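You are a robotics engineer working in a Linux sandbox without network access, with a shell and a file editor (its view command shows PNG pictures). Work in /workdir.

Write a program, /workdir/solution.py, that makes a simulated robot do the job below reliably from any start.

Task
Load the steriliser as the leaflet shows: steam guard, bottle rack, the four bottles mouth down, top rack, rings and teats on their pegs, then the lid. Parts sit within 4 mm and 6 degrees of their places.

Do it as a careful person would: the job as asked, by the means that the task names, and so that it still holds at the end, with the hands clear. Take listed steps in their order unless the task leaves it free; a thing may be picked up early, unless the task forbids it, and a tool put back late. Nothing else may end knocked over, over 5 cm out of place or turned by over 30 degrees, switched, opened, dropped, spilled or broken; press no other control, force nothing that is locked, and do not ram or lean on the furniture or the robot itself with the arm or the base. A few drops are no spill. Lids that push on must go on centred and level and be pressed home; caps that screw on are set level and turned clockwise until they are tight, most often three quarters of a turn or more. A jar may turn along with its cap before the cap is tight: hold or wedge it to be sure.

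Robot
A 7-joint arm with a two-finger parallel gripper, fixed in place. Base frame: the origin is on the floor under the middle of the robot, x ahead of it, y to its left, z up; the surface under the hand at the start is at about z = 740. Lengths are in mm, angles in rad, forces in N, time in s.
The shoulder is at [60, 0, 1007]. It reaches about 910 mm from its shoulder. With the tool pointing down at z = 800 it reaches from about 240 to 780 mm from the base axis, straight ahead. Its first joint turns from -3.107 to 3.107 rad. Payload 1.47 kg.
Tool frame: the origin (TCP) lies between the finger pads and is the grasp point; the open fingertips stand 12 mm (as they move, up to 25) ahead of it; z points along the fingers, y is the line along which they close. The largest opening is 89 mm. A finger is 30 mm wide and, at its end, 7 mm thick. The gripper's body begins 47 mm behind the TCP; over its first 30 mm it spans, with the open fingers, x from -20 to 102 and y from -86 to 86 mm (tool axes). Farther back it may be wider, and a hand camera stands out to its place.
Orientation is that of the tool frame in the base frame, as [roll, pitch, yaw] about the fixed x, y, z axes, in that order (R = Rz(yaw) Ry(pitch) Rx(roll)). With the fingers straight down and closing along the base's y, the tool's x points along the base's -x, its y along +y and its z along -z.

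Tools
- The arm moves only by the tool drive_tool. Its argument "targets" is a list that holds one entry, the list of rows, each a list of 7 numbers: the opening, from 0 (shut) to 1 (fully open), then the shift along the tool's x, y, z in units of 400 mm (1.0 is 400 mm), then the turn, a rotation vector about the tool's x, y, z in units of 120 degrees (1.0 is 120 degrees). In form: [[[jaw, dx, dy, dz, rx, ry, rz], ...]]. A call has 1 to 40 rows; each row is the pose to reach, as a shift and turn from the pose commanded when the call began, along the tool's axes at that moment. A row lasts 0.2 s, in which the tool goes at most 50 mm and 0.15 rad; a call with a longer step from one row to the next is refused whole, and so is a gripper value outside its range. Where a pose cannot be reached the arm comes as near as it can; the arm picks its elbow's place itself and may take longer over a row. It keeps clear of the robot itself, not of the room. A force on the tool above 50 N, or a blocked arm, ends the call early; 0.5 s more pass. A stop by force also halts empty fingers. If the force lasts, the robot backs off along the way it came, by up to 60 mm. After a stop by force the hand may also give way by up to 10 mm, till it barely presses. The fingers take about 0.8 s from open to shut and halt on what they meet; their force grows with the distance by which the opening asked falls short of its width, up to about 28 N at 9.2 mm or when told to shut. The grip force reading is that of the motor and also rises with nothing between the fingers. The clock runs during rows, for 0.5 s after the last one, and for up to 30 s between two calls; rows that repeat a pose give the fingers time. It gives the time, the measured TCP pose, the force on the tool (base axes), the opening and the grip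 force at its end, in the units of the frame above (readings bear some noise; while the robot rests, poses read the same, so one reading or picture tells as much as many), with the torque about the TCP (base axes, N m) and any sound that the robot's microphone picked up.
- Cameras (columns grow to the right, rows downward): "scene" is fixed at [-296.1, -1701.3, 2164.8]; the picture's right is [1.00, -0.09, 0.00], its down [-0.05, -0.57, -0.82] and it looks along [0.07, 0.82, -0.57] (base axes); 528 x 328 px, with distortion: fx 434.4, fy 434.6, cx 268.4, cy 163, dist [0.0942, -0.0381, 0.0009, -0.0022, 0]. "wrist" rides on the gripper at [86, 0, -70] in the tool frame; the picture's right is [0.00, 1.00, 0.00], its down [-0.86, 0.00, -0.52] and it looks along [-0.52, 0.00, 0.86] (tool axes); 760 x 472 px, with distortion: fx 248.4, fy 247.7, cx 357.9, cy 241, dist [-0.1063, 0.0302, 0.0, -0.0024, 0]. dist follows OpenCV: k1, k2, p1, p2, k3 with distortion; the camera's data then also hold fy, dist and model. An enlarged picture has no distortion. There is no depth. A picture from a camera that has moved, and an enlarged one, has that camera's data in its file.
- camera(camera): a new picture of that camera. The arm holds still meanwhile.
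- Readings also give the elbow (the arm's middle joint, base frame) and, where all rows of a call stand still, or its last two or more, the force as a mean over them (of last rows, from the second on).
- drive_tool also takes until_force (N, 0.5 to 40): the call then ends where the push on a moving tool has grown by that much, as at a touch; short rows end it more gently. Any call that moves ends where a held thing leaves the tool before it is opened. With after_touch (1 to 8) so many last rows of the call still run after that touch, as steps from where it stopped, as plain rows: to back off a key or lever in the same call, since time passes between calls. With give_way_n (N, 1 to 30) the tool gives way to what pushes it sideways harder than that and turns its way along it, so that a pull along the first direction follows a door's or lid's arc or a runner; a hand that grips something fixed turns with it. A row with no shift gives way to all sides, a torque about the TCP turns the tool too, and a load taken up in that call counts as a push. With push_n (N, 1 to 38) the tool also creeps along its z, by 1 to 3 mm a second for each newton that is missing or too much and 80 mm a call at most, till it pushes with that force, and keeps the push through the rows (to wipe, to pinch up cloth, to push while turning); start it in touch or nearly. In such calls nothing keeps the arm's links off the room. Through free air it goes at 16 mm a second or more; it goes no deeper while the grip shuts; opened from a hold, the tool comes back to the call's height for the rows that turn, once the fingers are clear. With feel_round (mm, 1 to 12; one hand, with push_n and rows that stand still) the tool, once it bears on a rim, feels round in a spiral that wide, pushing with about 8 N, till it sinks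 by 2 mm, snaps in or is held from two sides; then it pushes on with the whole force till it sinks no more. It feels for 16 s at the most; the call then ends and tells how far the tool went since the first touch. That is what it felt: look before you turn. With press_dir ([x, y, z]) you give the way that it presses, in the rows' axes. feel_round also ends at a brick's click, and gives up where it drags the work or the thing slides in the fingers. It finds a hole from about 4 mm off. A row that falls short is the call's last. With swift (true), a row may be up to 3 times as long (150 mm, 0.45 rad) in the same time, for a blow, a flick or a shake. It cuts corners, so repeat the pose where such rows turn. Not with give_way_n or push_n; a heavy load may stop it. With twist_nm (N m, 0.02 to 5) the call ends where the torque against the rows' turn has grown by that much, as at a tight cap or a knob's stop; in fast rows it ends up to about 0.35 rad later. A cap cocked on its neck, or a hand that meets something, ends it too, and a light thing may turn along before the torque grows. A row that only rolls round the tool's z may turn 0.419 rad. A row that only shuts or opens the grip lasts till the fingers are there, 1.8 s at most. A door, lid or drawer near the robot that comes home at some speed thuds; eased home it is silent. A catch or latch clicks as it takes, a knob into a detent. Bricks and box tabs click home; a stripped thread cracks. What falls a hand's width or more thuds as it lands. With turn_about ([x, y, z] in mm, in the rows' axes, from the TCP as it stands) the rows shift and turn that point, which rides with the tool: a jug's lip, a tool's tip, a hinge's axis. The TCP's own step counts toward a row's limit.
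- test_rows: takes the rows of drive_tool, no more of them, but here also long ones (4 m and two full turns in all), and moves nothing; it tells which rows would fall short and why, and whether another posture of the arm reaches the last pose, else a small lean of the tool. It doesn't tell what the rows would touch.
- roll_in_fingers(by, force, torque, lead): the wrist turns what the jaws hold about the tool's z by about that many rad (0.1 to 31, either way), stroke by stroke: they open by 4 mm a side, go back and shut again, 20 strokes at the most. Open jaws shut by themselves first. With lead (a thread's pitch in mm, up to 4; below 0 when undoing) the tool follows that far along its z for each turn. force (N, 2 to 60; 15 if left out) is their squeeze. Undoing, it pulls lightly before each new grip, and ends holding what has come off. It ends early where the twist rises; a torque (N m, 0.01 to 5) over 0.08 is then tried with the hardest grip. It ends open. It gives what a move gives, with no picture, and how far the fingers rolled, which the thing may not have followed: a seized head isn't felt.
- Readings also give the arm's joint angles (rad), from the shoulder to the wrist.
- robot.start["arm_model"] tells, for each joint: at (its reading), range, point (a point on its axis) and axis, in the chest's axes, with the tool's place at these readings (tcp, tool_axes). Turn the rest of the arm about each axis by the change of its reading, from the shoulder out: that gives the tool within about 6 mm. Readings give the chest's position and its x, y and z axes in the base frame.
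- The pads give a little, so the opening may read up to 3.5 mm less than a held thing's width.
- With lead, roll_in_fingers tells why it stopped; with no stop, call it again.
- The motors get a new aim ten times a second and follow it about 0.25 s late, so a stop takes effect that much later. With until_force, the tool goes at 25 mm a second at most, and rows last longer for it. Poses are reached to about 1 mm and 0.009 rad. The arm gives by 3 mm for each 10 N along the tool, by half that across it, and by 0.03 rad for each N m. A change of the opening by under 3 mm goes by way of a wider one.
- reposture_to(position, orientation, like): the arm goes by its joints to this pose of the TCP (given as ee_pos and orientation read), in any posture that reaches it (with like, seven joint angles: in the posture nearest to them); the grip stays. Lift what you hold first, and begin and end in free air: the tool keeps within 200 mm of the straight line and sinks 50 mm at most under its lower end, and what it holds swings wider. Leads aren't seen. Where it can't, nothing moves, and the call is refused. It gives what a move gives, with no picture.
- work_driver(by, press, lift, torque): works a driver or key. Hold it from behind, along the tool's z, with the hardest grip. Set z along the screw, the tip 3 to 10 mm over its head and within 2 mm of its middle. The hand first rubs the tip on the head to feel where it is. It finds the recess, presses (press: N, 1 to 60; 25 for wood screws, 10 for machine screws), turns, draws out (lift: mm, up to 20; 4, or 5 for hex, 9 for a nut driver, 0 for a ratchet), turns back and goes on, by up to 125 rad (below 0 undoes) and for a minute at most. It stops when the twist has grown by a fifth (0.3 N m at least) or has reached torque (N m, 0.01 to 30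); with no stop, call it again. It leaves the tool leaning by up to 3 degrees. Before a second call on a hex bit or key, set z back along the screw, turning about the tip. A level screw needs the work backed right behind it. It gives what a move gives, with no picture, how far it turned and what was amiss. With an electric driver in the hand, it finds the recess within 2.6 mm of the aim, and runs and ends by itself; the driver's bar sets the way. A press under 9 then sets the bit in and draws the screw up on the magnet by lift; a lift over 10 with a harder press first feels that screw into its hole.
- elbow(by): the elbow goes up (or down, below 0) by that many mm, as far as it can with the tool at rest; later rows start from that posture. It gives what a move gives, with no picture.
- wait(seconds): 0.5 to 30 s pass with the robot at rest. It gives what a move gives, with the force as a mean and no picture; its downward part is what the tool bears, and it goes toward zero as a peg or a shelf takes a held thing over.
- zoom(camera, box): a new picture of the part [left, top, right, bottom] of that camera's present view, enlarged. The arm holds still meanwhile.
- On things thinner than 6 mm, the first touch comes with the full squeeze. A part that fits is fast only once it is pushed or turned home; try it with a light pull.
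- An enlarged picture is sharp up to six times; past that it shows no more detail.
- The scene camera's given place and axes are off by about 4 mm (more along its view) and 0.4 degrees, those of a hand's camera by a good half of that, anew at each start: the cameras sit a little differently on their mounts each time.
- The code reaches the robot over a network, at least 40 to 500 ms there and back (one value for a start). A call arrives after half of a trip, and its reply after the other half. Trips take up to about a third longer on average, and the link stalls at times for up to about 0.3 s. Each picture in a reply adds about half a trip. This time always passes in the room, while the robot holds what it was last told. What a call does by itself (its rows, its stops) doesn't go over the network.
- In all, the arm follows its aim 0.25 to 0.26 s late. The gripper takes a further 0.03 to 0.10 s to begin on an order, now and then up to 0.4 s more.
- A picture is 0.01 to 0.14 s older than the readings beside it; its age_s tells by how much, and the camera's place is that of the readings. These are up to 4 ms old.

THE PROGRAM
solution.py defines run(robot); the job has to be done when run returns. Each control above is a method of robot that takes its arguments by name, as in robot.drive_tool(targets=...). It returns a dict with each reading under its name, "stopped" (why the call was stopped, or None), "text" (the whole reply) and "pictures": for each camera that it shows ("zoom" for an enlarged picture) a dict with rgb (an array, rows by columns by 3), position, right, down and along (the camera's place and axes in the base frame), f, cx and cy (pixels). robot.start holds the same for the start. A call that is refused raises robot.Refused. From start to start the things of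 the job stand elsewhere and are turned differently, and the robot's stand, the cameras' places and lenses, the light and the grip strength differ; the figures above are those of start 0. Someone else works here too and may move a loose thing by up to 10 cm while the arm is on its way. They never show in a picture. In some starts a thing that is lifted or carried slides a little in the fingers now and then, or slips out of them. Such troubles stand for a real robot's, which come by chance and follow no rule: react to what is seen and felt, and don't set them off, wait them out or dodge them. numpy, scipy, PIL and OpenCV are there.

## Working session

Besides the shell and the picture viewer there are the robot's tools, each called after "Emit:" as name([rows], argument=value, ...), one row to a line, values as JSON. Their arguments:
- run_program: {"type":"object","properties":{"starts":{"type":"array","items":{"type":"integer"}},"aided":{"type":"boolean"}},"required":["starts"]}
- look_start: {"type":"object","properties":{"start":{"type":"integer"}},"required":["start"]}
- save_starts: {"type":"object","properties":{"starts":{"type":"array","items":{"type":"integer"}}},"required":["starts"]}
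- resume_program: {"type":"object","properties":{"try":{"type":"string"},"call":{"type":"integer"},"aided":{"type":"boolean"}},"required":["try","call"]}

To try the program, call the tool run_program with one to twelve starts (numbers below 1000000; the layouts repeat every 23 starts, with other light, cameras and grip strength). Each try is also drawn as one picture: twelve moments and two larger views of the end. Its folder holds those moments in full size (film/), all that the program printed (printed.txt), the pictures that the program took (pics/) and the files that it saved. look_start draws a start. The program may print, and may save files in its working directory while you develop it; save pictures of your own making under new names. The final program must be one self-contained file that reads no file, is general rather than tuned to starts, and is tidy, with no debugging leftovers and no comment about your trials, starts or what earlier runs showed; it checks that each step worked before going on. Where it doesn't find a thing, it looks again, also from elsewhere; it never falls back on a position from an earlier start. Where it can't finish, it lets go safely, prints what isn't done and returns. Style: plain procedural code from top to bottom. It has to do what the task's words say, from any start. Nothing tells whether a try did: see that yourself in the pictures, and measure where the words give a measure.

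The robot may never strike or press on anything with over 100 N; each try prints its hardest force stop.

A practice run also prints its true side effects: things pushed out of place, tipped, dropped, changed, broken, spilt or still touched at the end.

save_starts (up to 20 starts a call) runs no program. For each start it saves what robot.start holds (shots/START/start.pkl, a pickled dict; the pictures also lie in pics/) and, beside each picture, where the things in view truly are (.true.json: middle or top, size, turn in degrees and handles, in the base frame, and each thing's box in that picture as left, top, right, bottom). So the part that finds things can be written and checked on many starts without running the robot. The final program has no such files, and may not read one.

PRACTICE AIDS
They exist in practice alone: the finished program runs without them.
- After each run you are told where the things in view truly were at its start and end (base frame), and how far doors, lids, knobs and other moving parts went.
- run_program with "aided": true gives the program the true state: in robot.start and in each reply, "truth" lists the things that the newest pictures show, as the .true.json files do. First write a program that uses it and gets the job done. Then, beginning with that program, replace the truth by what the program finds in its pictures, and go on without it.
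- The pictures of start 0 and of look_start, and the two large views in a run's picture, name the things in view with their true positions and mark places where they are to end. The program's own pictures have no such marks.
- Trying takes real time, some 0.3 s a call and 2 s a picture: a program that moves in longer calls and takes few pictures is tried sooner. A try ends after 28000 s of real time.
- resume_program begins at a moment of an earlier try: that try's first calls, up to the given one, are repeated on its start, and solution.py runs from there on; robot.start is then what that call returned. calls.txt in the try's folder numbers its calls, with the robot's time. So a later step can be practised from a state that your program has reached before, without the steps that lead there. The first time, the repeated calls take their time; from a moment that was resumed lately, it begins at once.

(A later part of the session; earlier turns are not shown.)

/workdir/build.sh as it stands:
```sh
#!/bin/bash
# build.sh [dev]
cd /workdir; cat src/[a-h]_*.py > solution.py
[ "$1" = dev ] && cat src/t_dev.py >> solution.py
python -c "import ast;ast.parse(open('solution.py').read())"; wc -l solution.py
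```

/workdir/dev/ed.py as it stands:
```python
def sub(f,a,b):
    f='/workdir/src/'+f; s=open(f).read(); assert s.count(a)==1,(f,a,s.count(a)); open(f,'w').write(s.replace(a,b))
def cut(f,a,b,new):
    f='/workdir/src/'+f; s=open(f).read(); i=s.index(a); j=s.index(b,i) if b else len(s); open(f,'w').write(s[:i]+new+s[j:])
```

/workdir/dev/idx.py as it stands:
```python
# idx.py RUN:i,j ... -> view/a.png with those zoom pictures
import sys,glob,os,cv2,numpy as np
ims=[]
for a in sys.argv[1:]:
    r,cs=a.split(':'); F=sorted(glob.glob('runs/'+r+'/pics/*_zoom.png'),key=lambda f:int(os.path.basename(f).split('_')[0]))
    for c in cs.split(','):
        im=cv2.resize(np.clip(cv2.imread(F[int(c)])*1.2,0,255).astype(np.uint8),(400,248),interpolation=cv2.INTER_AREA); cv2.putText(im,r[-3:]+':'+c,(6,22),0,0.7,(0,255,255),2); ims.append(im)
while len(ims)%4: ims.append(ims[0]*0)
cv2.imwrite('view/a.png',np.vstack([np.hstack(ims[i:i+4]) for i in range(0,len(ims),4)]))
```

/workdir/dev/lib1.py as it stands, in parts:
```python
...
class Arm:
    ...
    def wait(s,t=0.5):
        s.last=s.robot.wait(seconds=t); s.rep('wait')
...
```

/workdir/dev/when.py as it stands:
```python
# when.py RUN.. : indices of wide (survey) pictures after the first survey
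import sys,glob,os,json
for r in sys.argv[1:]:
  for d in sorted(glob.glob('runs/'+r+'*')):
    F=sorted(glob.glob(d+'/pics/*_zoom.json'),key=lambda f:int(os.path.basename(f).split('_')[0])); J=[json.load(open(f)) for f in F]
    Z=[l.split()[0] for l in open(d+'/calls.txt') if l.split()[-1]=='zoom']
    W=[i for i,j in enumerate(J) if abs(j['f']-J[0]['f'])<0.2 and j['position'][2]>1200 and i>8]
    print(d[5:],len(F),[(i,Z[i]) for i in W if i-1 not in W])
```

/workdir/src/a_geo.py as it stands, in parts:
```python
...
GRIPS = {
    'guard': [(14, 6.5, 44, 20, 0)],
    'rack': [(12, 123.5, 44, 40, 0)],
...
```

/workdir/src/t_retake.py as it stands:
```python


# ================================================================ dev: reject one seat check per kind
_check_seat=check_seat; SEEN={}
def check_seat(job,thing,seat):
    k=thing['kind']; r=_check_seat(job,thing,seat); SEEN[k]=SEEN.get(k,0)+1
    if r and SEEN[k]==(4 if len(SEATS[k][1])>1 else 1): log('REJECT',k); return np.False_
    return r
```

Emit:
run_program(starts=[160,157], aided=true)

```text
start 160: the program ran to its end; ended at 487 s after 266 calls; force stops 0; side effects: none; picture: runs/038_start160/film.png
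truly, at the start (base frame, mm): steriliser base middle [450.0, 352.0, 769.0], turned -41.0 degrees; steam guard middle [405.0, 523.0, 753.0], turned 114.0 degrees; bottle rack middle [234.0, 428.0, 817.0], turned -45.0 degrees; top rack middle [110.0, 552.0, 761.0], turned -45.0 degrees; steriliser lid middle [250.0, 674.0, 848.0], turned -45.0 degrees; washed bottle middle [715.0, 324.0, 796.0], turned -71.0 degrees; washed ring middle [445.0, 105.0, 750.0], turned 79.0 degrees; washed teat middle [646.0, 70.0, 762.0], turned -100.0 degrees; washed bottle middle [555.0, 228.0, 800.0], turned 72.0 degrees; washed ring middle [701.0, 1.0, 754.0], turned 142.0 degrees; washed teat middle [771.0, 71.0, 762.0], turned -145.0 degrees; washed bottle middle [701.0, 166.0, 800.0], turned 111.0 degrees; washed ring middle [564.0, 470.0, 750.0], turned 152.0 degrees; washed teat middle [828.0, 11.0, 758.0], turned -115.0 degrees; washed bottle middle [876.0, 178.0, 796.0], turned -79.0 degrees; washed ring middle [503.0, 44.0, 750.0], turned 123.0 degrees
truly, at the end (base frame, mm): steriliser base middle [450.0, 352.0, 769.0], turned -41.0 degrees; steam guard middle [451.0, 352.0, 777.0], turned 176.0 degrees; bottle rack middle [234.0, 428.0, 817.0], turned -45.0 degrees; top rack middle [110.0, 552.0, 761.0], turned -45.0 degrees; steriliser lid middle [250.0, 674.0, 848.0], turned -45.0 degrees; washed bottle middle [715.0, 324.0, 796.0], turned -71.0 degrees; washed ring middle [445.0, 105.0, 750.0], turned 79.0 degrees; washed teat middle [646.0, 70.0, 762.0], turned -100.0 degrees; washed bottle middle [555.0, 228.0, 800.0], turned 72.0 degrees; washed ring middle [701.0, 1.0, 754.0], turned 142.0 degrees; washed teat middle [771.0, 71.0, 762.0], turned -145.0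 degrees; washed bottle middle [701.0, 166.0, 800.0], turned 111.0 degrees; washed ring middle [564.0, 470.0, 750.0], turned 152.0 degrees; washed teat middle [828.0, 11.0, 758.0], turned -115.0 degrees; washed bottle middle [876.0, 178.0, 796.0], turned -79.0 degrees; washed ring middle [503.0, 44.0, 750.0], turned 123.0 degrees
Not done: guard (0 of 1 loaded)
Not done: rack (0 of 1 loaded)
Not done: bottle (0 of 4 loaded)
Not done: top rack (0 of 1 loaded)
Not done: ring (0 of 4 loaded)
Not done: teat (0 of 4 loaded)
Not done: lid (0 of 1 loaded)

start 157: the program ran to its end; ended at 396 s after 271 calls; force stops 0; side effects: none; picture: runs/038_start157/film.png
truly, at the start (base frame, mm): steriliser base middle [332.0, 360.0, 769.0], turned 65.0 degrees; steam guard middle [302.0, 631.0, 753.0], turned 33.0 degrees; bottle rack middle [128.0, 463.0, 817.0], turned -45.0 degrees; top rack middle [4.0, 588.0, 761.0], turned -45.0 degrees; steriliser lid middle [144.0, 709.0, 848.0], turned -45.0 degrees; washed bottle middle [214.0, 233.0, 796.0], turned 170.0 degrees; washed ring middle [433.0, 498.0, 750.0], turned -106.0 degrees; washed bottle middle [410.0, 70.0, 796.0], turned -108.0 degrees; washed ring middle [455.0, 8.0, 750.0], turned 34.0 degrees; washed bottle middle [560.0, 388.0, 796.0], turned 109.0 degrees; washed ring middle [681.0, -7.0, 750.0], turned -75.0 degrees; washed bottle middle [512.0, 86.0, 800.0], turned 120.0 degrees; washed ring middle [455.0, 150.0, 754.0], turned -8.0 degrees; washed teat middle [484.0, 224.0, 762.0], turned -40.0 degrees; rack tray middle [134.0, 594.0, 746.0], turned -45.0 degrees
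truly, at the end (base frame, mm): steriliser base middle [332.0, 360.0, 769.0], turned 65.0 degrees; steam guard middle [331.0, 360.0, 777.0], turned 122.0 degrees; bottle rack middle [128.0, 463.0, 817.0], turned -45.0 degrees; top rack middle [4.0, 588.0, 761.0], turned -45.0 degrees; steriliser lid middle [144.0, 709.0, 848.0], turned -45.0 degrees; washed bottle middle [214.0, 233.0, 796.0], turned 170.0 degrees; washed ring middle [433.0, 498.0, 750.0], turned -106.0 degrees; washed teat middle [444.0, 257.0, 762.0], turned -22.0 degrees; washed bottle middle [410.0, 70.0, 796.0], turned -108.0 degrees; washed ring middle [455.0, 8.0, 750.0], turned 34.0 degrees; washed teat middle [629.0, 311.0, 758.0], turned -15.0 degrees; washed bottle middle [560.0, 388.0, 796.0], turned 109.0 degrees; washed ring middle [681.0, -7.0, 750.0], turned -75.0 degrees; washed teat middle [761.0, 65.0, 758.0], turned 165.0 degrees; washed bottle middle [512.0, 86.0, 800.0], turned 120.0 degrees; washed ring middle [455.0, 150.0, 754.0], turned -8.0 degrees
Not done: guard (0 of 1 loaded)
Not done: rack (0 of 1 loaded)
Not done: bottle (0 of 4 loaded)
Not done: top rack (0 of 1 loaded)
Not done: ring (0 of 4 loaded)
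Not done: teat (0 of 4 loaded)
Not done: lid (0 of 1 loaded)
```

```bash
cd /workdir; for n in 160 157; do grep -v "  fit .* measure_standing" runs/038_start$n/log.txt | cut -c1-170 | sed -n '/REJECT/,$p' | head -14; echo; done
```

```text
 171 #89  p20  REJECT guard
 171 #89  p20  > straighten_arm 
 179 #91  p20  < straighten_arm None F [-0.3, 0.2, 1.0] op 88.7
 179 #91  p20  > take guard[450.8 352.1 767.9]
 185 #95  p21    fit guard still_there q0.99 d [ 0.  -0.1  0.1] [0. 0. 0.] true[ 0.2  0.  -0.5] tilt 0
 189 #98  p22    fit guard still_there q1.00 d [0.2 0.1 0.2] [0. 0. 0.] true[ 0.  -0.1 -0.6] tilt 0
 194 #101 p22  < take False F [0.0, -0.1, -0.6] op 44.4
 194 #101 p22  > take_stock 
 245 #131 p31  < take_stock None F [-0.6, 0.2, -0.1] op 88.8
 245 #131 p31  > take_stock 
 303 #164 p40  < take_stock None F [-0.2, -0.5, -0.3] op 88.8
 303 #164 p40  > take_stock 
 339 #184 p46  > straighten_arm 
 343 #186 p46  < straighten_arm None F [-1.1, -0.1, 0.2] op 88.8

 200 #124 p31  REJECT guard
 200 #124 p31  > straighten_arm 
 207 #126 p31  < straighten_arm None F [0.3, -0.4, -0.2] op 88.9
 207 #126 p31  > take guard[330.9 359.6 767.9]
 210 #129 p32    fit guard still_there q1.00 d [0.  0.  0.3] [0. 0. 0.] true[ 0.   0.4 -0.7] tilt 0
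 213 #132 p33    fit guard still_there q1.00 d [-0.   0.  -0.1] [0. 0. 0.] true[ 0.   0.4 -0.6] tilt 0
 220 #139 p33  < take False F [0.4, 0.2, 0.0] op 44.2
 220 #139 p33  > take_stock 
 256 #170 p42  < take_stock None F [-0.2, 0.5, -0.6] op 89.0
 256 #170 p42  > take_stock 
 302 #205 p51  < take_stock None F [0.6, -0.1, -0.3] op 89.0
 302 #205 p51  > take_stock 
 331 #225 p57  > straighten_arm 
 334 #227 p57  < straighten_arm None F [0.1, -0.7, 0.0] op 89.0
```

```bash
cd /workdir/dev; python - <<'EOF'
from ed import *
sub('a_geo.py',"'guard': [(14, 6.5, 44, 20, 0)],","'guard': [(14, 6.5, 26, 20, 0)],")
EOF
cd ..; ./build.sh dev; cat src/t_retake.py >> solution.py
```

```text
1540 solution.py
```

Emit:
run_program(starts=[160,157], aided=true)

```text
start 160: the program ran to its end; ended at 1589 s after 968 calls; force stops 0; side effects: none; picture: runs/039_start160/film.png
truly, at the start (base frame, mm): steriliser base middle [450.0, 352.0, 769.0], turned -41.0 degrees; steam guard middle [405.0, 523.0, 753.0], turned 114.0 degrees; bottle rack middle [234.0, 428.0, 817.0], turned -45.0 degrees; top rack middle [110.0, 552.0, 761.0], turned -45.0 degrees; steriliser lid middle [250.0, 674.0, 848.0], turned -45.0 degrees; washed bottle middle [715.0, 324.0, 796.0], turned -71.0 degrees; washed ring middle [445.0, 105.0, 750.0], turned 79.0 degrees; washed teat middle [646.0, 70.0, 762.0], turned -100.0 degrees; washed bottle middle [555.0, 228.0, 800.0], turned 72.0 degrees; washed ring middle [701.0, 1.0, 754.0], turned 142.0 degrees; washed teat middle [771.0, 71.0, 762.0], turned -145.0 degrees; washed bottle middle [701.0, 166.0, 800.0], turned 111.0 degrees; washed ring middle [564.0, 470.0, 750.0], turned 152.0 degrees; washed teat middle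 [828.0, 11.0, 758.0], turned -115.0 degrees; washed bottle middle [876.0, 178.0, 796.0], turned -79.0 degrees; washed ring middle [503.0, 44.0, 750.0], turned 123.0 degrees
truly, at the end (base frame, mm): steriliser base middle [450.0, 352.0, 769.0], turned -41.0 degrees; bottle rack middle [451.0, 350.0, 863.0], turned -41.0 degrees; top rack middle [451.0, 350.0, 929.0], turned 139.0 degrees; steriliser lid middle [450.0, 352.0, 894.0], turned -41.0 degrees; washed bottle middle [511.0, 354.0, 851.0], turned -15.0 degrees; washed ring middle [446.0, 416.0, 926.0], turned 45.0 degrees; washed teat middle [492.0, 314.0, 934.0], turned -69.0 degrees; washed bottle middle [392.0, 345.0, 851.0], turned 92.0 degrees; washed ring middle [384.0, 344.0, 926.0], turned -169.0 degrees; washed teat middle [416.0, 308.0, 934.0], turned 121.0 degrees; washed ring middle [457.0, 284.0, 926.0], turned 123.0 degrees; washed teat middle [487.0, 392.0, 934.0], turned -125.0 degrees; washed bottle middle [456.0, 291.0, 851.0], turned 1.0 degrees; washed ring middle [517.0, 354.0, 926.0], turned 166.0 degrees; washed teat middle [411.0, 386.0, 934.0], turned 95.0 degrees

start 157: the program ran to its end; ended at 1100 s after 909 calls; force stops 0; side effects: none; picture: runs/039_start157/film.png
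truly, at the start (base frame, mm): steriliser base middle [332.0, 360.0, 769.0], turned 65.0 degrees; steam guard middle [302.0, 631.0, 753.0], turned 33.0 degrees; bottle rack middle [128.0, 463.0, 817.0], turned -45.0 degrees; top rack middle [4.0, 588.0, 761.0], turned -45.0 degrees; steriliser lid middle [144.0, 709.0, 848.0], turned -45.0 degrees; washed bottle middle [214.0, 233.0, 796.0], turned 170.0 degrees; washed ring middle [433.0, 498.0, 750.0], turned -106.0 degrees; washed bottle middle [410.0, 70.0, 796.0], turned -108.0 degrees; washed ring middle [455.0, 8.0, 750.0], turned 34.0 degrees; washed bottle middle [560.0, 388.0, 796.0], turned 109.0 degrees; washed ring middle [681.0, -7.0, 750.0], turned -75.0 degrees; washed bottle middle [512.0, 86.0, 800.0], turned 120.0 degrees; washed ring middle [455.0, 150.0, 754.0], turned -8.0 degrees; washed teat middle [484.0, 224.0, 762.0], turned -40.0 degrees; rack tray middle [134.0, 594.0, 746.0], turned -45.0 degrees
truly, at the end (base frame, mm): steriliser base middle [332.0, 360.0, 769.0], turned 65.0 degrees; bottle rack middle [331.0, 362.0, 863.0], turned -25.0 degrees; top rack middle [331.0, 361.0, 929.0], turned -27.0 degrees; steriliser lid middle [331.0, 362.0, 894.0], turned -25.0 degrees; washed bottle middle [351.0, 306.0, 851.0], turned -126.0 degrees; washed ring middle [394.0, 382.0, 926.0], turned -109.0 degrees; washed teat middle [307.0, 311.0, 934.0], turned -36.0 degrees; washed ring middle [310.0, 425.0, 926.0], turned 20.0 degrees; washed teat middle [283.0, 386.0, 934.0], turned 12.0 degrees; washed bottle middle [387.0, 383.0, 851.0], turned 114.0 degrees; washed ring middle [268.0, 341.0, 926.0], turned 43.0 degrees; washed teat middle [355.0, 411.0, 934.0], turned 175.0 degrees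; washed bottle middle [275.0, 341.0, 851.0], turned 160.0 degrees; washed ring middle [352.0, 299.0, 926.0], turned -5.0 degrees; washed teat middle [381.0, 337.0, 934.0], turned -15.0 degrees
```

```bash
cd /workdir; for n in 160 157; do grep -E "REJECT|< (take|put) False|check_seat (False|None)|STOP|SHORT|> take_stock|Trace" runs/039_start$n/log.txt | cut -c1-130; echo; done; cp -r src src_bak_039; ./build.sh; awk 'length>100' solution.py; cp solution.py solution_040.py
```

```text
   0 #2   p-1  > take_stock 
 160 #80  p20  REJECT guard
 269 #152 p34  REJECT rack
 575 #340 p69  REJECT bottle
 701 #418 p83  REJECT top rack
 997 #607 p118 REJECT ring
1142 #696 p134 < take False F [-0.2, 1.0, 0.3] op 44.2
1142 #696 p134 > take_stock 
1408 #857 p167 REJECT teat
1523 #929 p180 REJECT lid

   0 #3   p-1  > take_stock 
 139 #89  p20  REJECT guard
 216 #165 p34  REJECT rack
 435 #350 p69  REJECT bottle
 530 #432 p83  REJECT top rack
 755 #610 p118 REJECT ring
 970 #803 p153 REJECT teat
1053 #873 p166 REJECT lid

1481 solution.py
```

Emit:
run_program(starts=[166,167,168,169,170,171,172,173,174,175])

```text
start 166: the program ran to its end; ended at 945 s after 693 calls; force stops 0; side effects: none; picture: runs/040_start166/film.png
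truly, at the start (base frame, mm): steriliser base middle [614.0, 236.0, 769.0], turned 176.0 degrees; steam guard middle [639.0, 460.0, 753.0], turned 8.0 degrees; bottle rack middle [418.0, 437.0, 817.0], turned -90.0 degrees; top rack middle [418.0, 613.0, 761.0], turned -90.0 degrees; steriliser lid middle [603.0, 600.0, 848.0], turned -90.0 degrees; washed bottle middle [688.0, 88.0, 796.0], turned -83.0 degrees; washed ring middle [476.0, -81.0, 754.0], turned 64.0 degrees; washed teat middle [596.0, -65.0, 762.0], turned -6.0 degrees; washed bottle middle [407.0, -203.0, 800.0], turned -12.0 degrees; washed ring middle [331.0, -40.0, 750.0], turned 0.0 degrees; washed teat middle [528.0, -192.0, 762.0], turned 115.0 degrees; washed bottle middle [327.0, 39.0, 796.0], turned -164.0 degrees; washed ring middle [682.0, -64.0, 750.0], turned 4.0 degrees; washed teat middle [434.0, -1.0, 762.0], turned 106.0 degrees; washed bottle middle [673.0, -268.0, 796.0], turned -95.0 degrees; washed ring middle [728.0, -159.0, 750.0], turned 13.0 degrees
truly, at the end (base frame, mm): steriliser base middle [614.0, 236.0, 769.0], turned 176.0 degrees; bottle rack middle [613.0, 237.0, 863.0], turned 176.0 degrees; top rack middle [613.0, 237.0, 929.0], turned 175.0 degrees; steriliser lid middle [615.0, 236.0, 894.0], turned -94.0 degrees; washed bottle middle [653.0, 191.0, 851.0], turned -87.0 degrees; washed ring middle [664.0, 281.0, 926.0], turned 54.0 degrees; washed teat middle [618.0, 291.0, 934.0], turned 68.0 degrees; washed bottle middle [568.0, 199.0, 851.0], turned 56.0 degrees; washed ring middle [563.0, 195.0, 926.0], turned -41.0 degrees; washed teat middle [667.0, 233.0, 934.0], turned -166.0 degrees; washed bottle middle [575.0, 283.0, 851.0], turned 173.0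 degrees; washed ring middle [658.0, 187.0, 926.0], turned 34.0 degrees; washed teat middle [611.0, 183.0, 934.0], turned 108.0 degrees; washed ring middle [571.0, 287.0, 926.0], turned 64.0 degrees; washed teat middle [558.0, 242.0, 934.0], turned -147.0 degrees

start 167: the program ran to its end; ended at 1048 s after 631 calls; force stops 0; side effects: none; picture: runs/040_start167/film.png
truly, at the start (base frame, mm): steriliser base middle [379.0, 450.0, 769.0], turned -131.0 degrees; steam guard middle [303.0, 676.0, 753.0], turned 133.0 degrees; bottle rack middle [128.0, 534.0, 817.0], turned -45.0 degrees; top rack middle [4.0, 658.0, 761.0], turned -45.0 degrees; steriliser lid middle [144.0, 780.0, 848.0], turned -45.0 degrees; washed bottle middle [563.0, 494.0, 796.0], turned 51.0 degrees; washed ring middle [652.0, 367.0, 750.0], turned 85.0 degrees; washed bottle middle [296.0, 306.0, 796.0], turned 122.0 degrees; washed ring middle [658.0, 163.0, 754.0], turned -48.0 degrees; washed teat middle [419.0, 303.0, 762.0], turned -127.0 degrees; washed bottle middle [752.0, 145.0, 796.0], turned 166.0 degrees; washed ring middle [673.0, -6.0, 750.0], turned -65.0 degrees; washed teat middle [458.0, 264.0, 762.0], turned 174.0 degrees; washed bottle middle [800.0, 348.0, 796.0], turned 73.0 degrees; washed ring middle [541.0, 338.0, 754.0], turned -46.0 degrees; washed teat middle [487.0, 84.0, 758.0], turned -1.0 degrees
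truly, at the end (base frame, mm): steriliser base middle [379.0, 450.0, 769.0], turned -131.0 degrees; bottle rack middle [380.0, 449.0, 863.0], turned -41.0 degrees; top rack middle [380.0, 449.0, 929.0], turned -40.0 degrees; steriliser lid middle [380.0, 450.0, 894.0], turned -41.0 degrees; washed bottle middle [439.0, 453.0, 851.0], turned 16.0 degrees; washed ring middle [375.0, 516.0, 926.0], turned 140.0 degrees; washed teat middle [338.0, 485.0, 934.0], turned 120.0 degrees; washed bottle middle [384.0, 389.0, 851.0], turned -178.0 degrees; washed ring middle [447.0, 454.0, 926.0], turned 13.0 degrees; washed teat middle [344.0, 408.0, 934.0], turned 30.0 degrees; washed ring middle [313.0, 444.0, 926.0], turned -58.0 degrees; washed teat middle [415.0, 491.0, 934.0], turned -35.0 degrees; washed ring middle [385.0, 383.0, 926.0], turned -3.0 degrees; washed teat middle [422.0, 414.0, 934.0], turned 36.0 degrees

start 168: the program ran to its end; ended at 894 s after 702 calls; force stops 0; side effects: none; picture: runs/040_start168/film.png
truly, at the start (base frame, mm): steriliser base middle [346.0, 308.0, 769.0], turned 116.0 degrees; steam guard middle [274.0, 571.0, 753.0], turned -69.0 degrees; bottle rack middle [163.0, 428.0, 817.0], turned -45.0 degrees; top rack middle [39.0, 552.0, 761.0], turned -45.0 degrees; steriliser lid middle [179.0, 674.0, 848.0], turned -45.0 degrees; washed bottle middle [545.0, 221.0, 800.0], turned -101.0 degrees; washed ring middle [548.0, 428.0, 750.0], turned 9.0 degrees; washed teat middle [500.0, 148.0, 762.0], turned -118.0 degrees; washed bottle middle [618.0, 370.0, 796.0], turned 141.0 degrees; washed ring middle [687.0, 254.0, 750.0], turned 13.0 degrees; washed teat middle [539.0, -86.0, 758.0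], turned 25.0 degrees; washed bottle middle [718.0, -35.0, 796.0], turned -138.0 degrees; washed ring middle [403.0, 73.0, 750.0], turned 108.0 degrees; washed bottle middle [857.0, 226.0, 796.0], turned 140.0 degrees; washed ring middle [478.0, -24.0, 750.0], turned 80.0 degrees; washed teat middle [612.0, 15.0, 762.0], turned -171.0 degrees
truly, at the end (base frame, mm): steriliser base middle [346.0, 308.0, 769.0], turned 116.0 degrees; bottle rack middle [347.0, 310.0, 863.0], turned -64.0 degrees; top rack middle [347.0, 310.0, 929.0], turned -155.0 degrees; steriliser lid middle [345.0, 308.0, 894.0], turned -64.0 degrees; washed ring middle [370.0, 373.0, 926.0], turned -49.0 degrees; washed teat middle [297.0, 286.0, 934.0], turned -27.0 degrees; washed bottle middle [404.0, 291.0, 851.0], turned 83.0 degrees; washed ring middle [411.0, 287.0, 926.0], turned 32.0 degrees; washed teat middle [325.0, 360.0, 934.0], turned 75.0 degrees; washed bottle middle [327.0, 254.0, 851.0], turned -70.0 degrees; washed ring middle [324.0, 246.0, 926.0], turned 55.0 degrees; washed teat middle [371.0, 260.0, 934.0], turned 152.0 degrees; washed ring middle [286.0, 332.0, 926.0], turned 112.0 degrees; washed teat middle [397.0, 334.0, 934.0], turned -60.0 degrees

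start 169: the program ran to its end; ended at 894 s after 647 calls; force stops 0; side effects: none; picture: runs/040_start169/film.png
truly, at the start (base frame, mm): steriliser base middle [605.0, 126.0, 769.0], turned -12.0 degrees; steam guard middle [680.0, 358.0, 753.0], turned 85.0 degrees; bottle rack middle [470.0, 357.0, 817.0], turned -91.0 degrees; top rack middle [472.0, 533.0, 761.0], turned -91.0 degrees; steriliser lid middle [657.0, 517.0, 848.0], turned -91.0 degrees; washed bottle middle [390.0, 100.0, 796.0], turned -58.0 degrees; washed ring middle [570.0, -54.0, 754.0], turned -86.0 degrees; washed teat middle [445.0, 181.0, 758.0], turned -68.0 degrees; washed bottle middle [617.0, -169.0, 800.0], turned 152.0 degrees; washed ring middle [474.0, -143.0, 754.0], turned 103.0 degrees; washed teat middle [455.0, -346.0, 758.0], turned 90.0 degrees; washed bottle middle [385.0, -288.0, 796.0], turned -107.0 degrees; washed ring middle [749.0, -139.0, 750.0], turned -38.0 degrees; washed teat middle [697.0, -240.0, 758.0], turned -119.0 degrees; washed bottle middle [742.0, -398.0, 796.0], turned 67.0 degrees; washed ring middle [390.0, -141.0, 750.0], turned -47.0 degrees
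truly, at the end (base frame, mm): steriliser base middle [605.0, 126.0, 769.0], turned -12.0 degrees; bottle rack middle [605.0, 127.0, 863.0], turned -102.0 degrees; top rack middle [605.0, 127.0, 929.0], turned 169.0 degrees; steriliser lid middle [605.0, 125.0, 894.0], turned -102.0 degrees; washed bottle middle [636.0, 78.0, 851.0], turned -101.0 degrees; washed ring middle [641.0, 71.0, 926.0], turned -133.0 degrees; washed teat middle [551.0, 137.0, 934.0], turned -50.0 degrees; washed bottle middle [571.0, 176.0, 851.0], turned 146.0 degrees; washed ring middle [566.0, 181.0, 926.0], turned -172.0 degrees; washed teat middle [595.0, 72.0, 934.0], turned 134.0 degrees; washed ring middle [659.0, 164.0, 926.0], turned -2.0 degrees; washed teat middle [615.0, 181.0, 934.0], turned -108.0 degrees; washed bottle middle [554.0, 95.0, 851.0], turned 134.0 degrees; washed ring middle [550.0, 90.0, 926.0], turned -101.0 degrees; washed teat middle [658.0, 116.0, 934.0], turned -129.0 degrees

start 170: the program ran to its end; ended at 935 s after 755 calls; force stops 0; side effects: none; picture: runs/040_start170/film.png
truly, at the start (base frame, mm): steriliser base middle [428.0, 75.0, 769.0], turned 76.0 degrees; steam guard middle [627.0, 28.0, 749.0], turned 113.0 degrees; bottle rack middle [408.0, 292.0, 817.0], turned -90.0 degrees; top rack middle [409.0, 468.0, 761.0], turned -90.0 degrees; steriliser lid middle [590.0, 344.0, 848.0], turned -95.0 degrees; washed bottle middle [523.0, -269.0, 800.0], turned -140.0 degrees; washed ring middle [336.0, -215.0, 750.0], turned -18.0 degrees; washed teat middle [508.0, -184.0, 762.0], turned 49.0 degrees; washed bottle middle [696.0, -421.0, 796.0], turned 152.0 degrees; washed ring middle [676.0, -65.0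, 750.0], turned 13.0 degrees; washed teat middle [476.0, -469.0, 758.0], turned 2.0 degrees; washed bottle middle [417.0, -87.0, 800.0], turned 132.0 degrees; washed ring middle [419.0, -280.0, 754.0], turned -150.0 degrees; washed teat middle [325.0, -116.0, 758.0], turned 72.0 degrees; washed bottle middle [706.0, -238.0, 796.0], turned -117.0 degrees; washed ring middle [441.0, -167.0, 754.0], turned 169.0 degrees
truly, at the end (base frame, mm): steriliser base middle [428.0, 75.0, 769.0], turned 76.0 degrees; bottle rack middle [429.0, 75.0, 863.0], turned -104.0 degrees; top rack middle [429.0, 76.0, 929.0], turned 166.0 degrees; steriliser lid middle [429.0, 74.0, 894.0], turned -104.0 degrees; washed bottle middle [379.0, 44.0, 851.0], turned -77.0 degrees; washed ring middle [464.0, 20.0, 926.0], turned -21.0 degrees; washed teat middle [375.0, 89.0, 934.0], turned 143.0 degrees; washed bottle middle [461.0, 24.0, 851.0], turned 150.0 degrees; washed ring middle [373.0, 40.0, 926.0], turned 2.0 degrees; washed teat middle [416.0, 24.0, 934.0], turned 33.0 degrees; washed ring middle [396.0, 132.0, 926.0], turned -122.0 degrees; washed teat middle [482.0, 62.0, 934.0], turned 161.0 degrees; washed ring middle [487.0, 109.0, 926.0], turned 143.0 degrees; washed teat middle [441.0, 130.0, 934.0], turned 44.0 degrees

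start 171: the program ran to its end; ended at 832 s after 687 calls; force stops 0; side effects: none; picture: runs/040_start171/film.png
truly, at the start (base frame, mm): steriliser base middle [435.0, 380.0, 769.0], turned -51.0 degrees; steam guard middle [594.0, 440.0, 749.0], turned -42.0 degrees; bottle rack middle [204.0, 472.0, 817.0], turned -42.0 degrees; top rack middle [73.0, 590.0, 761.0], turned -42.0 degrees; steriliser lid middle [207.0, 719.0, 848.0], turned -42.0 degrees; washed bottle middle [589.0, 302.0, 800.0], turned -45.0 degrees; washed ring middle [268.0, 289.0, 750.0], turned -160.0 degrees; washed teat middle [465.0, 205.0, 762.0], turned -145.0 degrees; washed bottle middle [720.0, 272.0, 796.0], turned 32.0 degrees; washed ring middle [643.0, 143.0, 754.0], turned -18.0 degrees; washed teat middle [445.0, 128.0, 758.0], turned 142.0 degrees; washed bottle middle [536.0, 240.0, 800.0], turned -85.0 degrees; washed ring middle [527.0, 145.0, 754.0], turned -139.0 degrees; washed bottle middle [644.0, 25.0, 800.0], turned 67.0 degrees; washed ring middle [733.0, 93.0, 754.0], turned 103.0 degrees; rack tray middle [204.0, 603.0, 746.0], turned -42.0 degrees
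truly, at the end (base frame, mm): steriliser base middle [435.0, 380.0, 769.0], turned -51.0 degrees; bottle rack middle [435.0, 382.0, 863.0], turned -51.0 degrees; top rack middle [435.0, 382.0, 929.0], turned -141.0 degrees; steriliser lid middle [434.0, 381.0, 894.0], turned -51.0 degrees; washed bottle middle [494.0, 375.0, 851.0], turned -36.0 degrees; washed ring middle [441.0, 448.0, 926.0], turned 101.0 degrees; washed teat middle [477.0, 417.0, 934.0], turned -76.0 degrees; washed bottle middle [429.0, 324.0, 851.0], turned 95.0 degrees; washed ring middle [500.0, 375.0, 926.0], turned 52.0 degrees; washed teat middle [392.0, 347.0, 934.0], turned -100.0 degrees; washed ring middle [369.0, 390.0, 926.0], turned -100.0 degrees; washed teat middle [470.0, 339.0, 934.0], turned -86.0 degrees; washed ring middle [428.0, 316.0, 926.0], turned 124.0 degrees; washed teat middle [400.0, 425.0, 934.0], turned 149.0 degrees

start 172: the program ran to its end; ended at 824 s after 650 calls; force stops 0; side effects: none; picture: runs/040_start172/film.png
truly, at the start (base frame, mm): steriliser base middle [483.0, 83.0, 769.0], turned -89.0 degrees; steam guard middle [522.0, 334.0, 753.0], turned -125.0 degrees; bottle rack middle [373.0, 308.0, 817.0], turned -88.0 degrees; top rack middle [367.0, 484.0, 761.0], turned -88.0 degrees; steriliser lid middle [552.0, 477.0, 848.0], turned -88.0 degrees; washed bottle middle [633.0, -14.0, 796.0], turned 127.0 degrees; washed ring middle [274.0, -230.0, 750.0], turned -82.0 degrees; washed teat middle [323.0, 149.0, 758.0], turned -71.0 degrees; washed bottle middle [410.0, -185.0, 800.0], turned 123.0 degrees; washed ring middle [653.0, -201.0, 750.0], turned -20.0 degrees; washed teat middle [329.0, 25.0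, 758.0], turned 64.0 degrees; washed bottle middle [371.0, -329.0, 800.0], turned -169.0 degrees; washed ring middle [461.0, -446.0, 750.0], turned 178.0 degrees; washed teat middle [273.0, -164.0, 758.0], turned 29.0 degrees; washed bottle middle [290.0, -327.0, 796.0], turned -154.0 degrees; washed ring middle [719.0, -294.0, 750.0], turned 150.0 degrees
truly, at the end (base frame, mm): steriliser base middle [483.0, 83.0, 769.0], turned -89.0 degrees; bottle rack middle [484.0, 84.0, 863.0], turned -89.0 degrees; top rack middle [484.0, 84.0, 929.0], turned -179.0 degrees; steriliser lid middle [483.0, 84.0, 894.0], turned -89.0 degrees; washed bottle middle [527.0, 42.0, 851.0], turned 86.0 degrees; washed ring middle [532.0, 37.0, 926.0], turned -28.0 degrees; washed teat middle [483.0, 139.0, 934.0], turned -135.0 degrees; washed bottle middle [442.0, 125.0, 851.0], turned 141.0 degrees; washed ring middle [529.0, 132.0, 926.0], turned 4.0 degrees; washed teat middle [429.0, 83.0, 934.0], turned -133.0 degrees; washed ring middle [438.0, 35.0, 926.0], turned -103.0 degrees; washed teat middle [485.0, 30.0, 934.0], turned 108.0 degrees; washed bottle middle [443.0, 43.0, 851.0], turned -58.0 degrees; washed ring middle [435.0, 129.0, 926.0], turned -167.0 degrees; washed teat middle [538.0, 86.0, 934.0], turned -57.0 degrees

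start 173: the program ran to its end; ended at 789 s after 655 calls; force stops 0; side effects: none; picture: runs/040_start173/film.png
truly, at the start (base frame, mm): steriliser base middle [683.0, 77.0, 769.0], turned -85.0 degrees; steam guard middle [635.0, 306.0, 753.0], turned -147.0 degrees; bottle rack middle [468.0, 287.0, 817.0], turned -90.0 degrees; top rack middle [468.0, 463.0, 761.0], turned -90.0 degrees; steriliser lid middle [653.0, 450.0, 848.0], turned -90.0 degrees; washed bottle middle [431.0, 15.0, 796.0], turned -170.0 degrees; washed ring middle [382.0, -216.0, 750.0], turned -18.0 degrees; washed teat middle [544.0, -428.0, 758.0], turned 72.0 degrees; washed bottle middle [514.0, -109.0, 800.0], turned 25.0 degrees; washed ring middle [502.0, 135.0, 750.0], turned -108.0 degrees; washed teat middle [369.0, -72.0, 758.0], turned -154.0 degrees; washed bottle middle [631.0, -440.0, 796.0], turned 160.0 degrees; washed ring middle [708.0, -74.0, 750.0], turned 23.0 degrees; washed teat middle [444.0, -201.0, 762.0], turned 32.0 degrees; washed bottle middle [792.0, -335.0, 796.0], turned 180.0 degrees; washed ring middle [722.0, -194.0, 750.0], turned 132.0 degrees
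truly, at the end (base frame, mm): steriliser base middle [683.0, 77.0, 769.0], turned -85.0 degrees; bottle rack middle [683.0, 77.0, 863.0], turned -85.0 degrees; top rack middle [683.0, 77.0, 929.0], turned -85.0 degrees; steriliser lid middle [684.0, 77.0, 894.0], turned -85.0 degrees; washed bottle middle [729.0, 38.0, 851.0], turned -165.0 degrees; washed ring middle [725.0, 128.0, 926.0], turned -43.0 degrees; washed teat middle [679.0, 131.0, 934.0], turned 123.0 degrees; washed ring middle [632.0, 121.0, 926.0], turned -121.0 degrees; washed teat middle [628.0, 72.0, 934.0], turned -133.0 degrees; washed bottle middle [637.0, 115.0, 851.0], turned -167.0 degrees; washed ring middle [735.0, 35.0, 926.0], turned -39.0 degrees; washed teat middle [737.0, 82.0, 934.0], turned 13.0 degrees; washed bottle middle [644.0, 31.0, 851.0], turned -103.0 degrees; washed ring middle [639.0, 25.0, 926.0], turned 126.0 degrees; washed teat middle [688.0, 22.0, 934.0], turned -80.0 degrees

start 174: the program ran to its end; ended at 882 s after 666 calls; force stops 0; side effects: steam ring2 on the floor; picture: runs/040_start174/film.png
truly, at the start (base frame, mm): steriliser base middle [385.0, 489.0, 769.0], turned -55.0 degrees; steam guard middle [275.0, 627.0, 753.0], turned 26.0 degrees; bottle rack middle [128.0, 534.0, 817.0], turned -45.0 degrees; top rack middle [4.0, 658.0, 761.0], turned -45.0 degrees; steriliser lid middle [144.0, 780.0, 848.0], turned -45.0 degrees; washed bottle middle [598.0, 117.0, 800.0], turned -112.0 degrees; washed ring middle [432.0, 265.0, 754.0], turned 41.0 degrees; washed teat middle [652.0, 361.0, 758.0], turned 164.0 degrees; washed bottle middle [761.0, 366.0, 796.0], turned 140.0 degrees; washed ring middle [225.0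, 364.0, 750.0], turned -179.0 degrees; washed teat middle [320.0, 193.0, 758.0], turned -138.0 degrees; washed bottle middle [537.0, 203.0, 800.0], turned -93.0 degrees; washed ring middle [270.0, 290.0, 750.0], turned 142.0 degrees; washed teat middle [506.0, 122.0, 762.0], turned 93.0 degrees; washed bottle middle [824.0, 172.0, 796.0], turned 150.0 degrees; washed ring middle [572.0, 435.0, 750.0], turned -99.0 degrees
truly, at the end (base frame, mm): steriliser base middle [385.0, 489.0, 769.0], turned -55.0 degrees; bottle rack middle [385.0, 487.0, 863.0], turned -55.0 degrees; top rack middle [386.0, 487.0, 929.0], turned -55.0 degrees; steriliser lid middle [118.0, 805.0, 848.0], turned -56.0 degrees; washed bottle middle [397.0, 547.0, 851.0], turned -65.0 degrees; washed ring middle [321.0, 498.0, 926.0], turned 76.0 degrees; washed teat middle [652.0, 361.0, 758.0], turned 164.0 degrees; washed bottle middle [443.0, 478.0, 851.0], turned 86.0 degrees; washed ring middle [397.0, 554.0, 926.0], turned -121.0 degrees; washed teat middle [320.0, 193.0, 758.0], turned -138.0 degrees; washed bottle middle [328.0, 498.0, 851.0], turned -88.0 degrees; washed teat middle [497.0, 133.0, 762.0], turned 91.0 degrees; washed bottle middle [375.0, 429.0, 851.0], turned -139.0 degrees; washed ring middle [375.0, 421.0, 926.0], turned -67.0 degrees; washed teat middle [567.0, 295.0, 762.0], turned 76.0 degrees
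Not done: ring (3 of 4 loaded)
Not done: teat (0 of 4 loaded)
Not done: lid (0 of 1 loaded)

start 175: the program ran to its end; ended at 953 s after 725 calls; force stops 0; side effects: none; picture: runs/040_start175/film.png
truly, at the start (base frame, mm): steriliser base middle [573.0, 187.0, 769.0], turned -89.0 degrees; steam guard middle [582.0, 346.0, 753.0], turned 151.0 degrees; bottle rack middle [449.0, 386.0, 817.0], turned -90.0 degrees; top rack middle [449.0, 562.0, 761.0], turned -90.0 degrees; steriliser lid middle [632.0, 507.0, 848.0], turned -177.0 degrees; washed bottle middle [411.0, 234.0, 796.0], turned -150.0 degrees; washed ring middle [621.0, -363.0, 750.0], turned -172.0 degrees; washed bottle middle [734.0, -129.0, 796.0], turned 21.0 degrees; washed ring middle [537.0, -244.0, 754.0], turned 116.0 degrees; washed teat middle [371.0, 27.0, 758.0], turned 170.0 degrees; washed bottle middle [713.0, -45.0, 796.0], turned 92.0 degrees; washed ring middle [470.0, -8.0, 754.0], turned 108.0 degrees; washed teat middle [415.0, 100.0, 758.0], turned 110.0 degrees; washed bottle middle [585.0, 1.0, 800.0], turned -120.0 degrees; washed ring middle [478.0, -382.0, 750.0], turned -18.0 degrees; washed teat middle [370.0, -36.0, 758.0], turned 19.0 degrees
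truly, at the end (base frame, mm): steriliser base middle [573.0, 187.0, 769.0], turned -89.0 degrees; bottle rack middle [572.0, 188.0, 863.0], turned -89.0 degrees; top rack middle [573.0, 188.0, 929.0], turned -178.0 degrees; steriliser lid middle [575.0, 188.0, 894.0], turned -179.0 degrees; washed ring middle [526.0, 233.0, 926.0], turned -98.0 degrees; washed teat middle [628.0, 190.0, 934.0], turned -143.0 degrees; washed bottle middle [532.0, 145.0, 851.0], turned 101.0 degrees; washed ring middle [618.0, 235.0, 926.0], turned 166.0 degrees; washed teat middle [571.0, 244.0, 934.0], turned 178.0 degrees; washed bottle middle [616.0, 147.0, 851.0], turned 58.0 degrees; washed ring middle [622.0, 142.0, 926.0], turned 86.0 degrees; washed teat middle [518.0, 187.0, 934.0], turned -164.0 degrees; washed ring middle [528.0, 140.0, 926.0], turned -4.0 degrees; washed teat middle [574.0, 133.0, 934.0], turned 25.0 degrees
```

```bash
cd /workdir; export OMP_NUM_THREADS=1; python dev/when.py 040; cat runs/040_start174/printed.txt | head; head -3 runs/040_start174/calls.txt; grep -v -E " (zoom|wait)$" runs/040_start174/calls.txt | awk 'NF>4' | head
```

```text
040_start166 125 []
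040_start167 129 []
040_start168 125 []
040_start169 125 []
040_start170 137 [(86, '479')]
040_start171 129 []
040_start172 125 []
040_start173 125 []
040_start174 145 [(67, '346'), (100, '508')]
040_start175 139 [(108, '574')]
Not done: ring (3 of 4 loaded)
Not done: teat (0 of 4 loaded)
Not done: lid (0 of 1 loaded)
1 1.0 s drive_tool
2 4.0 s reposture_to
3 8.2 s drive_tool
```

View /workdir/runs/040_start174/film.png

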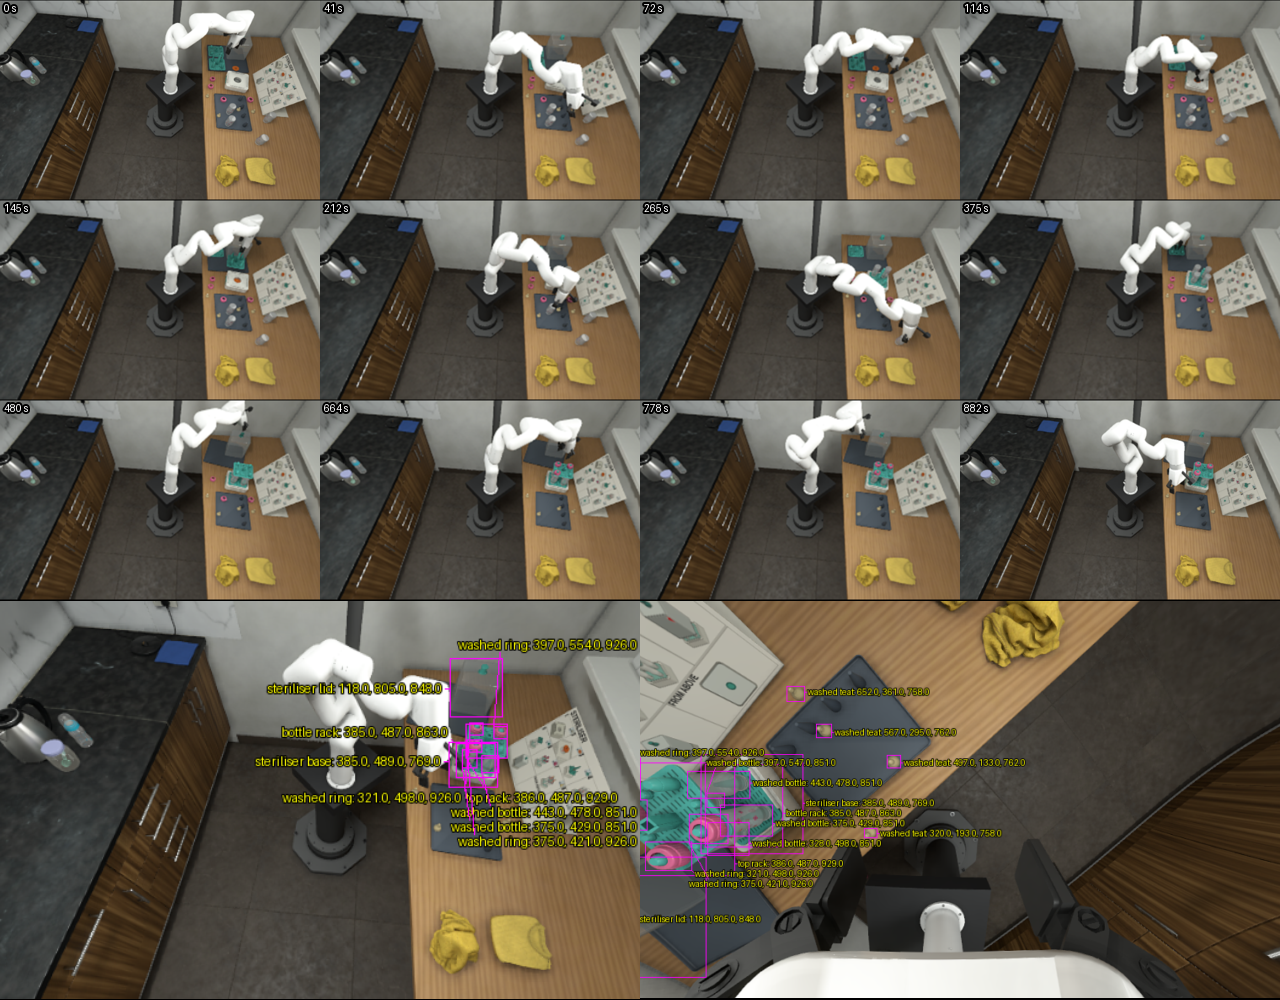

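```bash
cd /workdir; export OMP_NUM_THREADS=1; python dev/idx.py 040_start174:56,57,58,59,60,61,62,63,64,65,66,67,68,69,70,71; sed -n '318,350p' runs/040_start174/calls.txt | tr '\n' ';'
```

```text
318 425.5 s drive_tool;319 426.2 s drive_tool;320 427.0 s drive_tool;321 427.8 s drive_tool;322 428.6 s drive_tool;323 430.5 s drive_tool;324 431.6 s wait;325 431.7 s zoom;326 432.6 s drive_tool;327 433.4 s drive_tool;328 434.2 s drive_tool;329 434.9 s drive_tool;330 435.7 s drive_tool;331 437.4 s drive_tool;332 438.4 s wait;333 439.9 s drive_tool;334 441.0 s wait;335 441.1 s zoom;336 445.9 s drive_tool;337 447.0 s wait;338 450.0 s drive_tool;339 451.1 s wait;340 452.4 s drive_tool;341 454.9 s drive_tool;342 455.9 s drive_tool;343 458.0 s drive_tool;344 462.2 s drive_tool;345 463.3 s wait;346 463.4 s zoom;347 465.2 s drive_tool;348 466.3 s wait;349 466.4 s zoom;350 468.3 s drive_tool;
```

View /workdir/view/a.png

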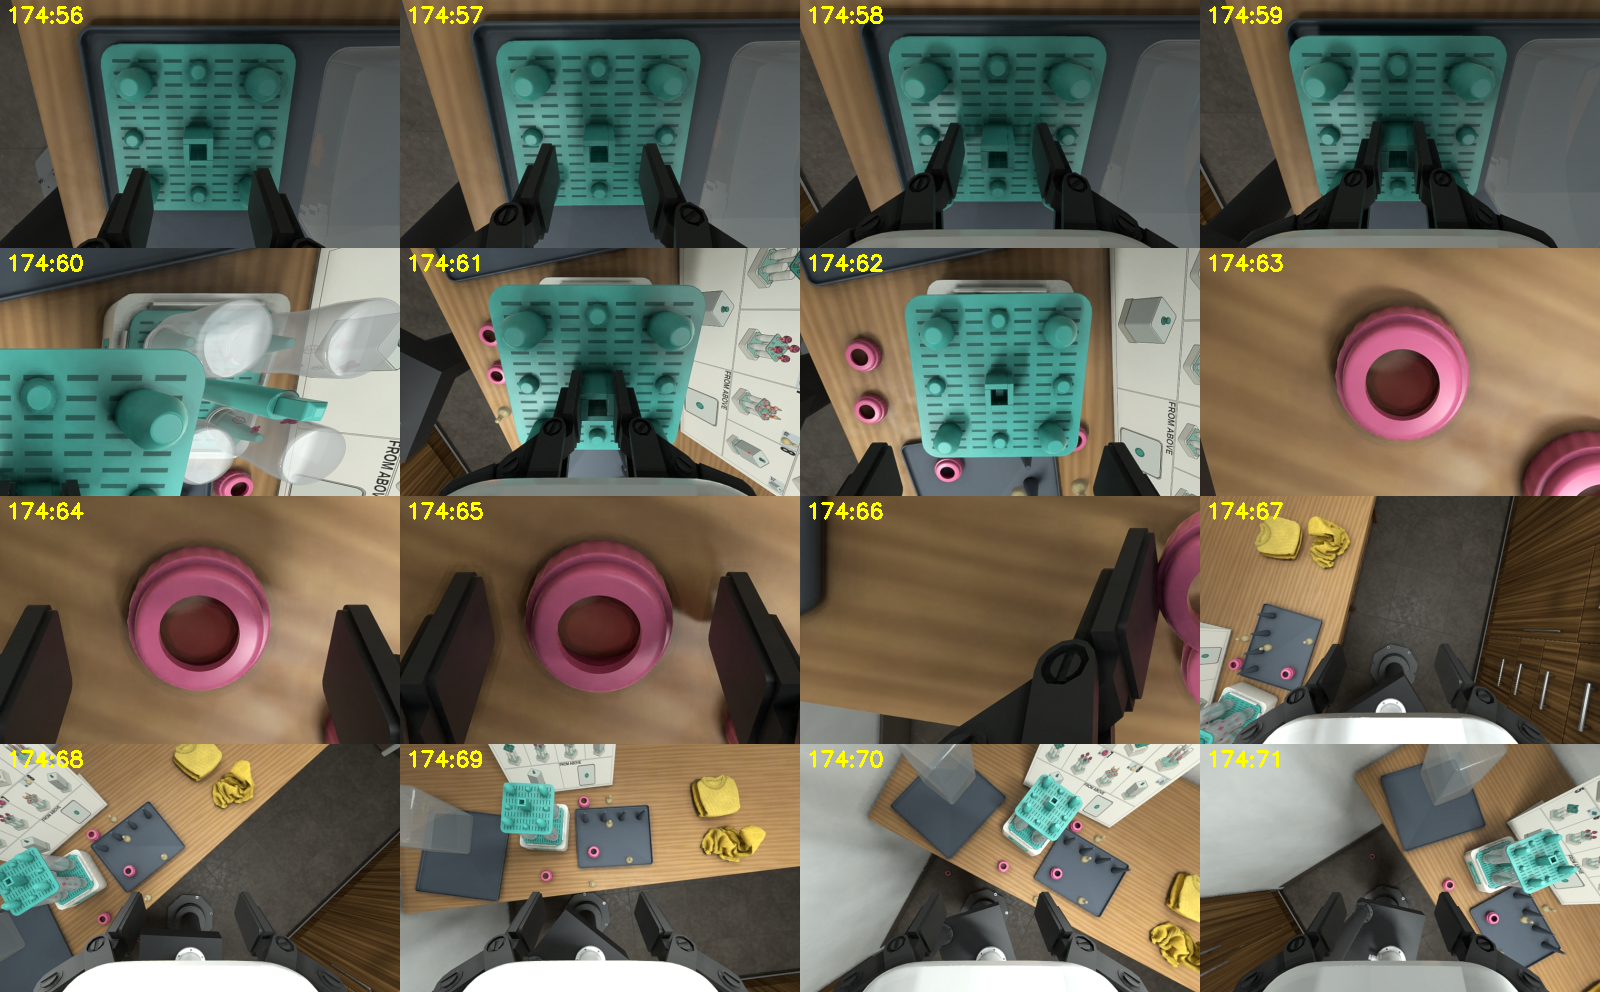

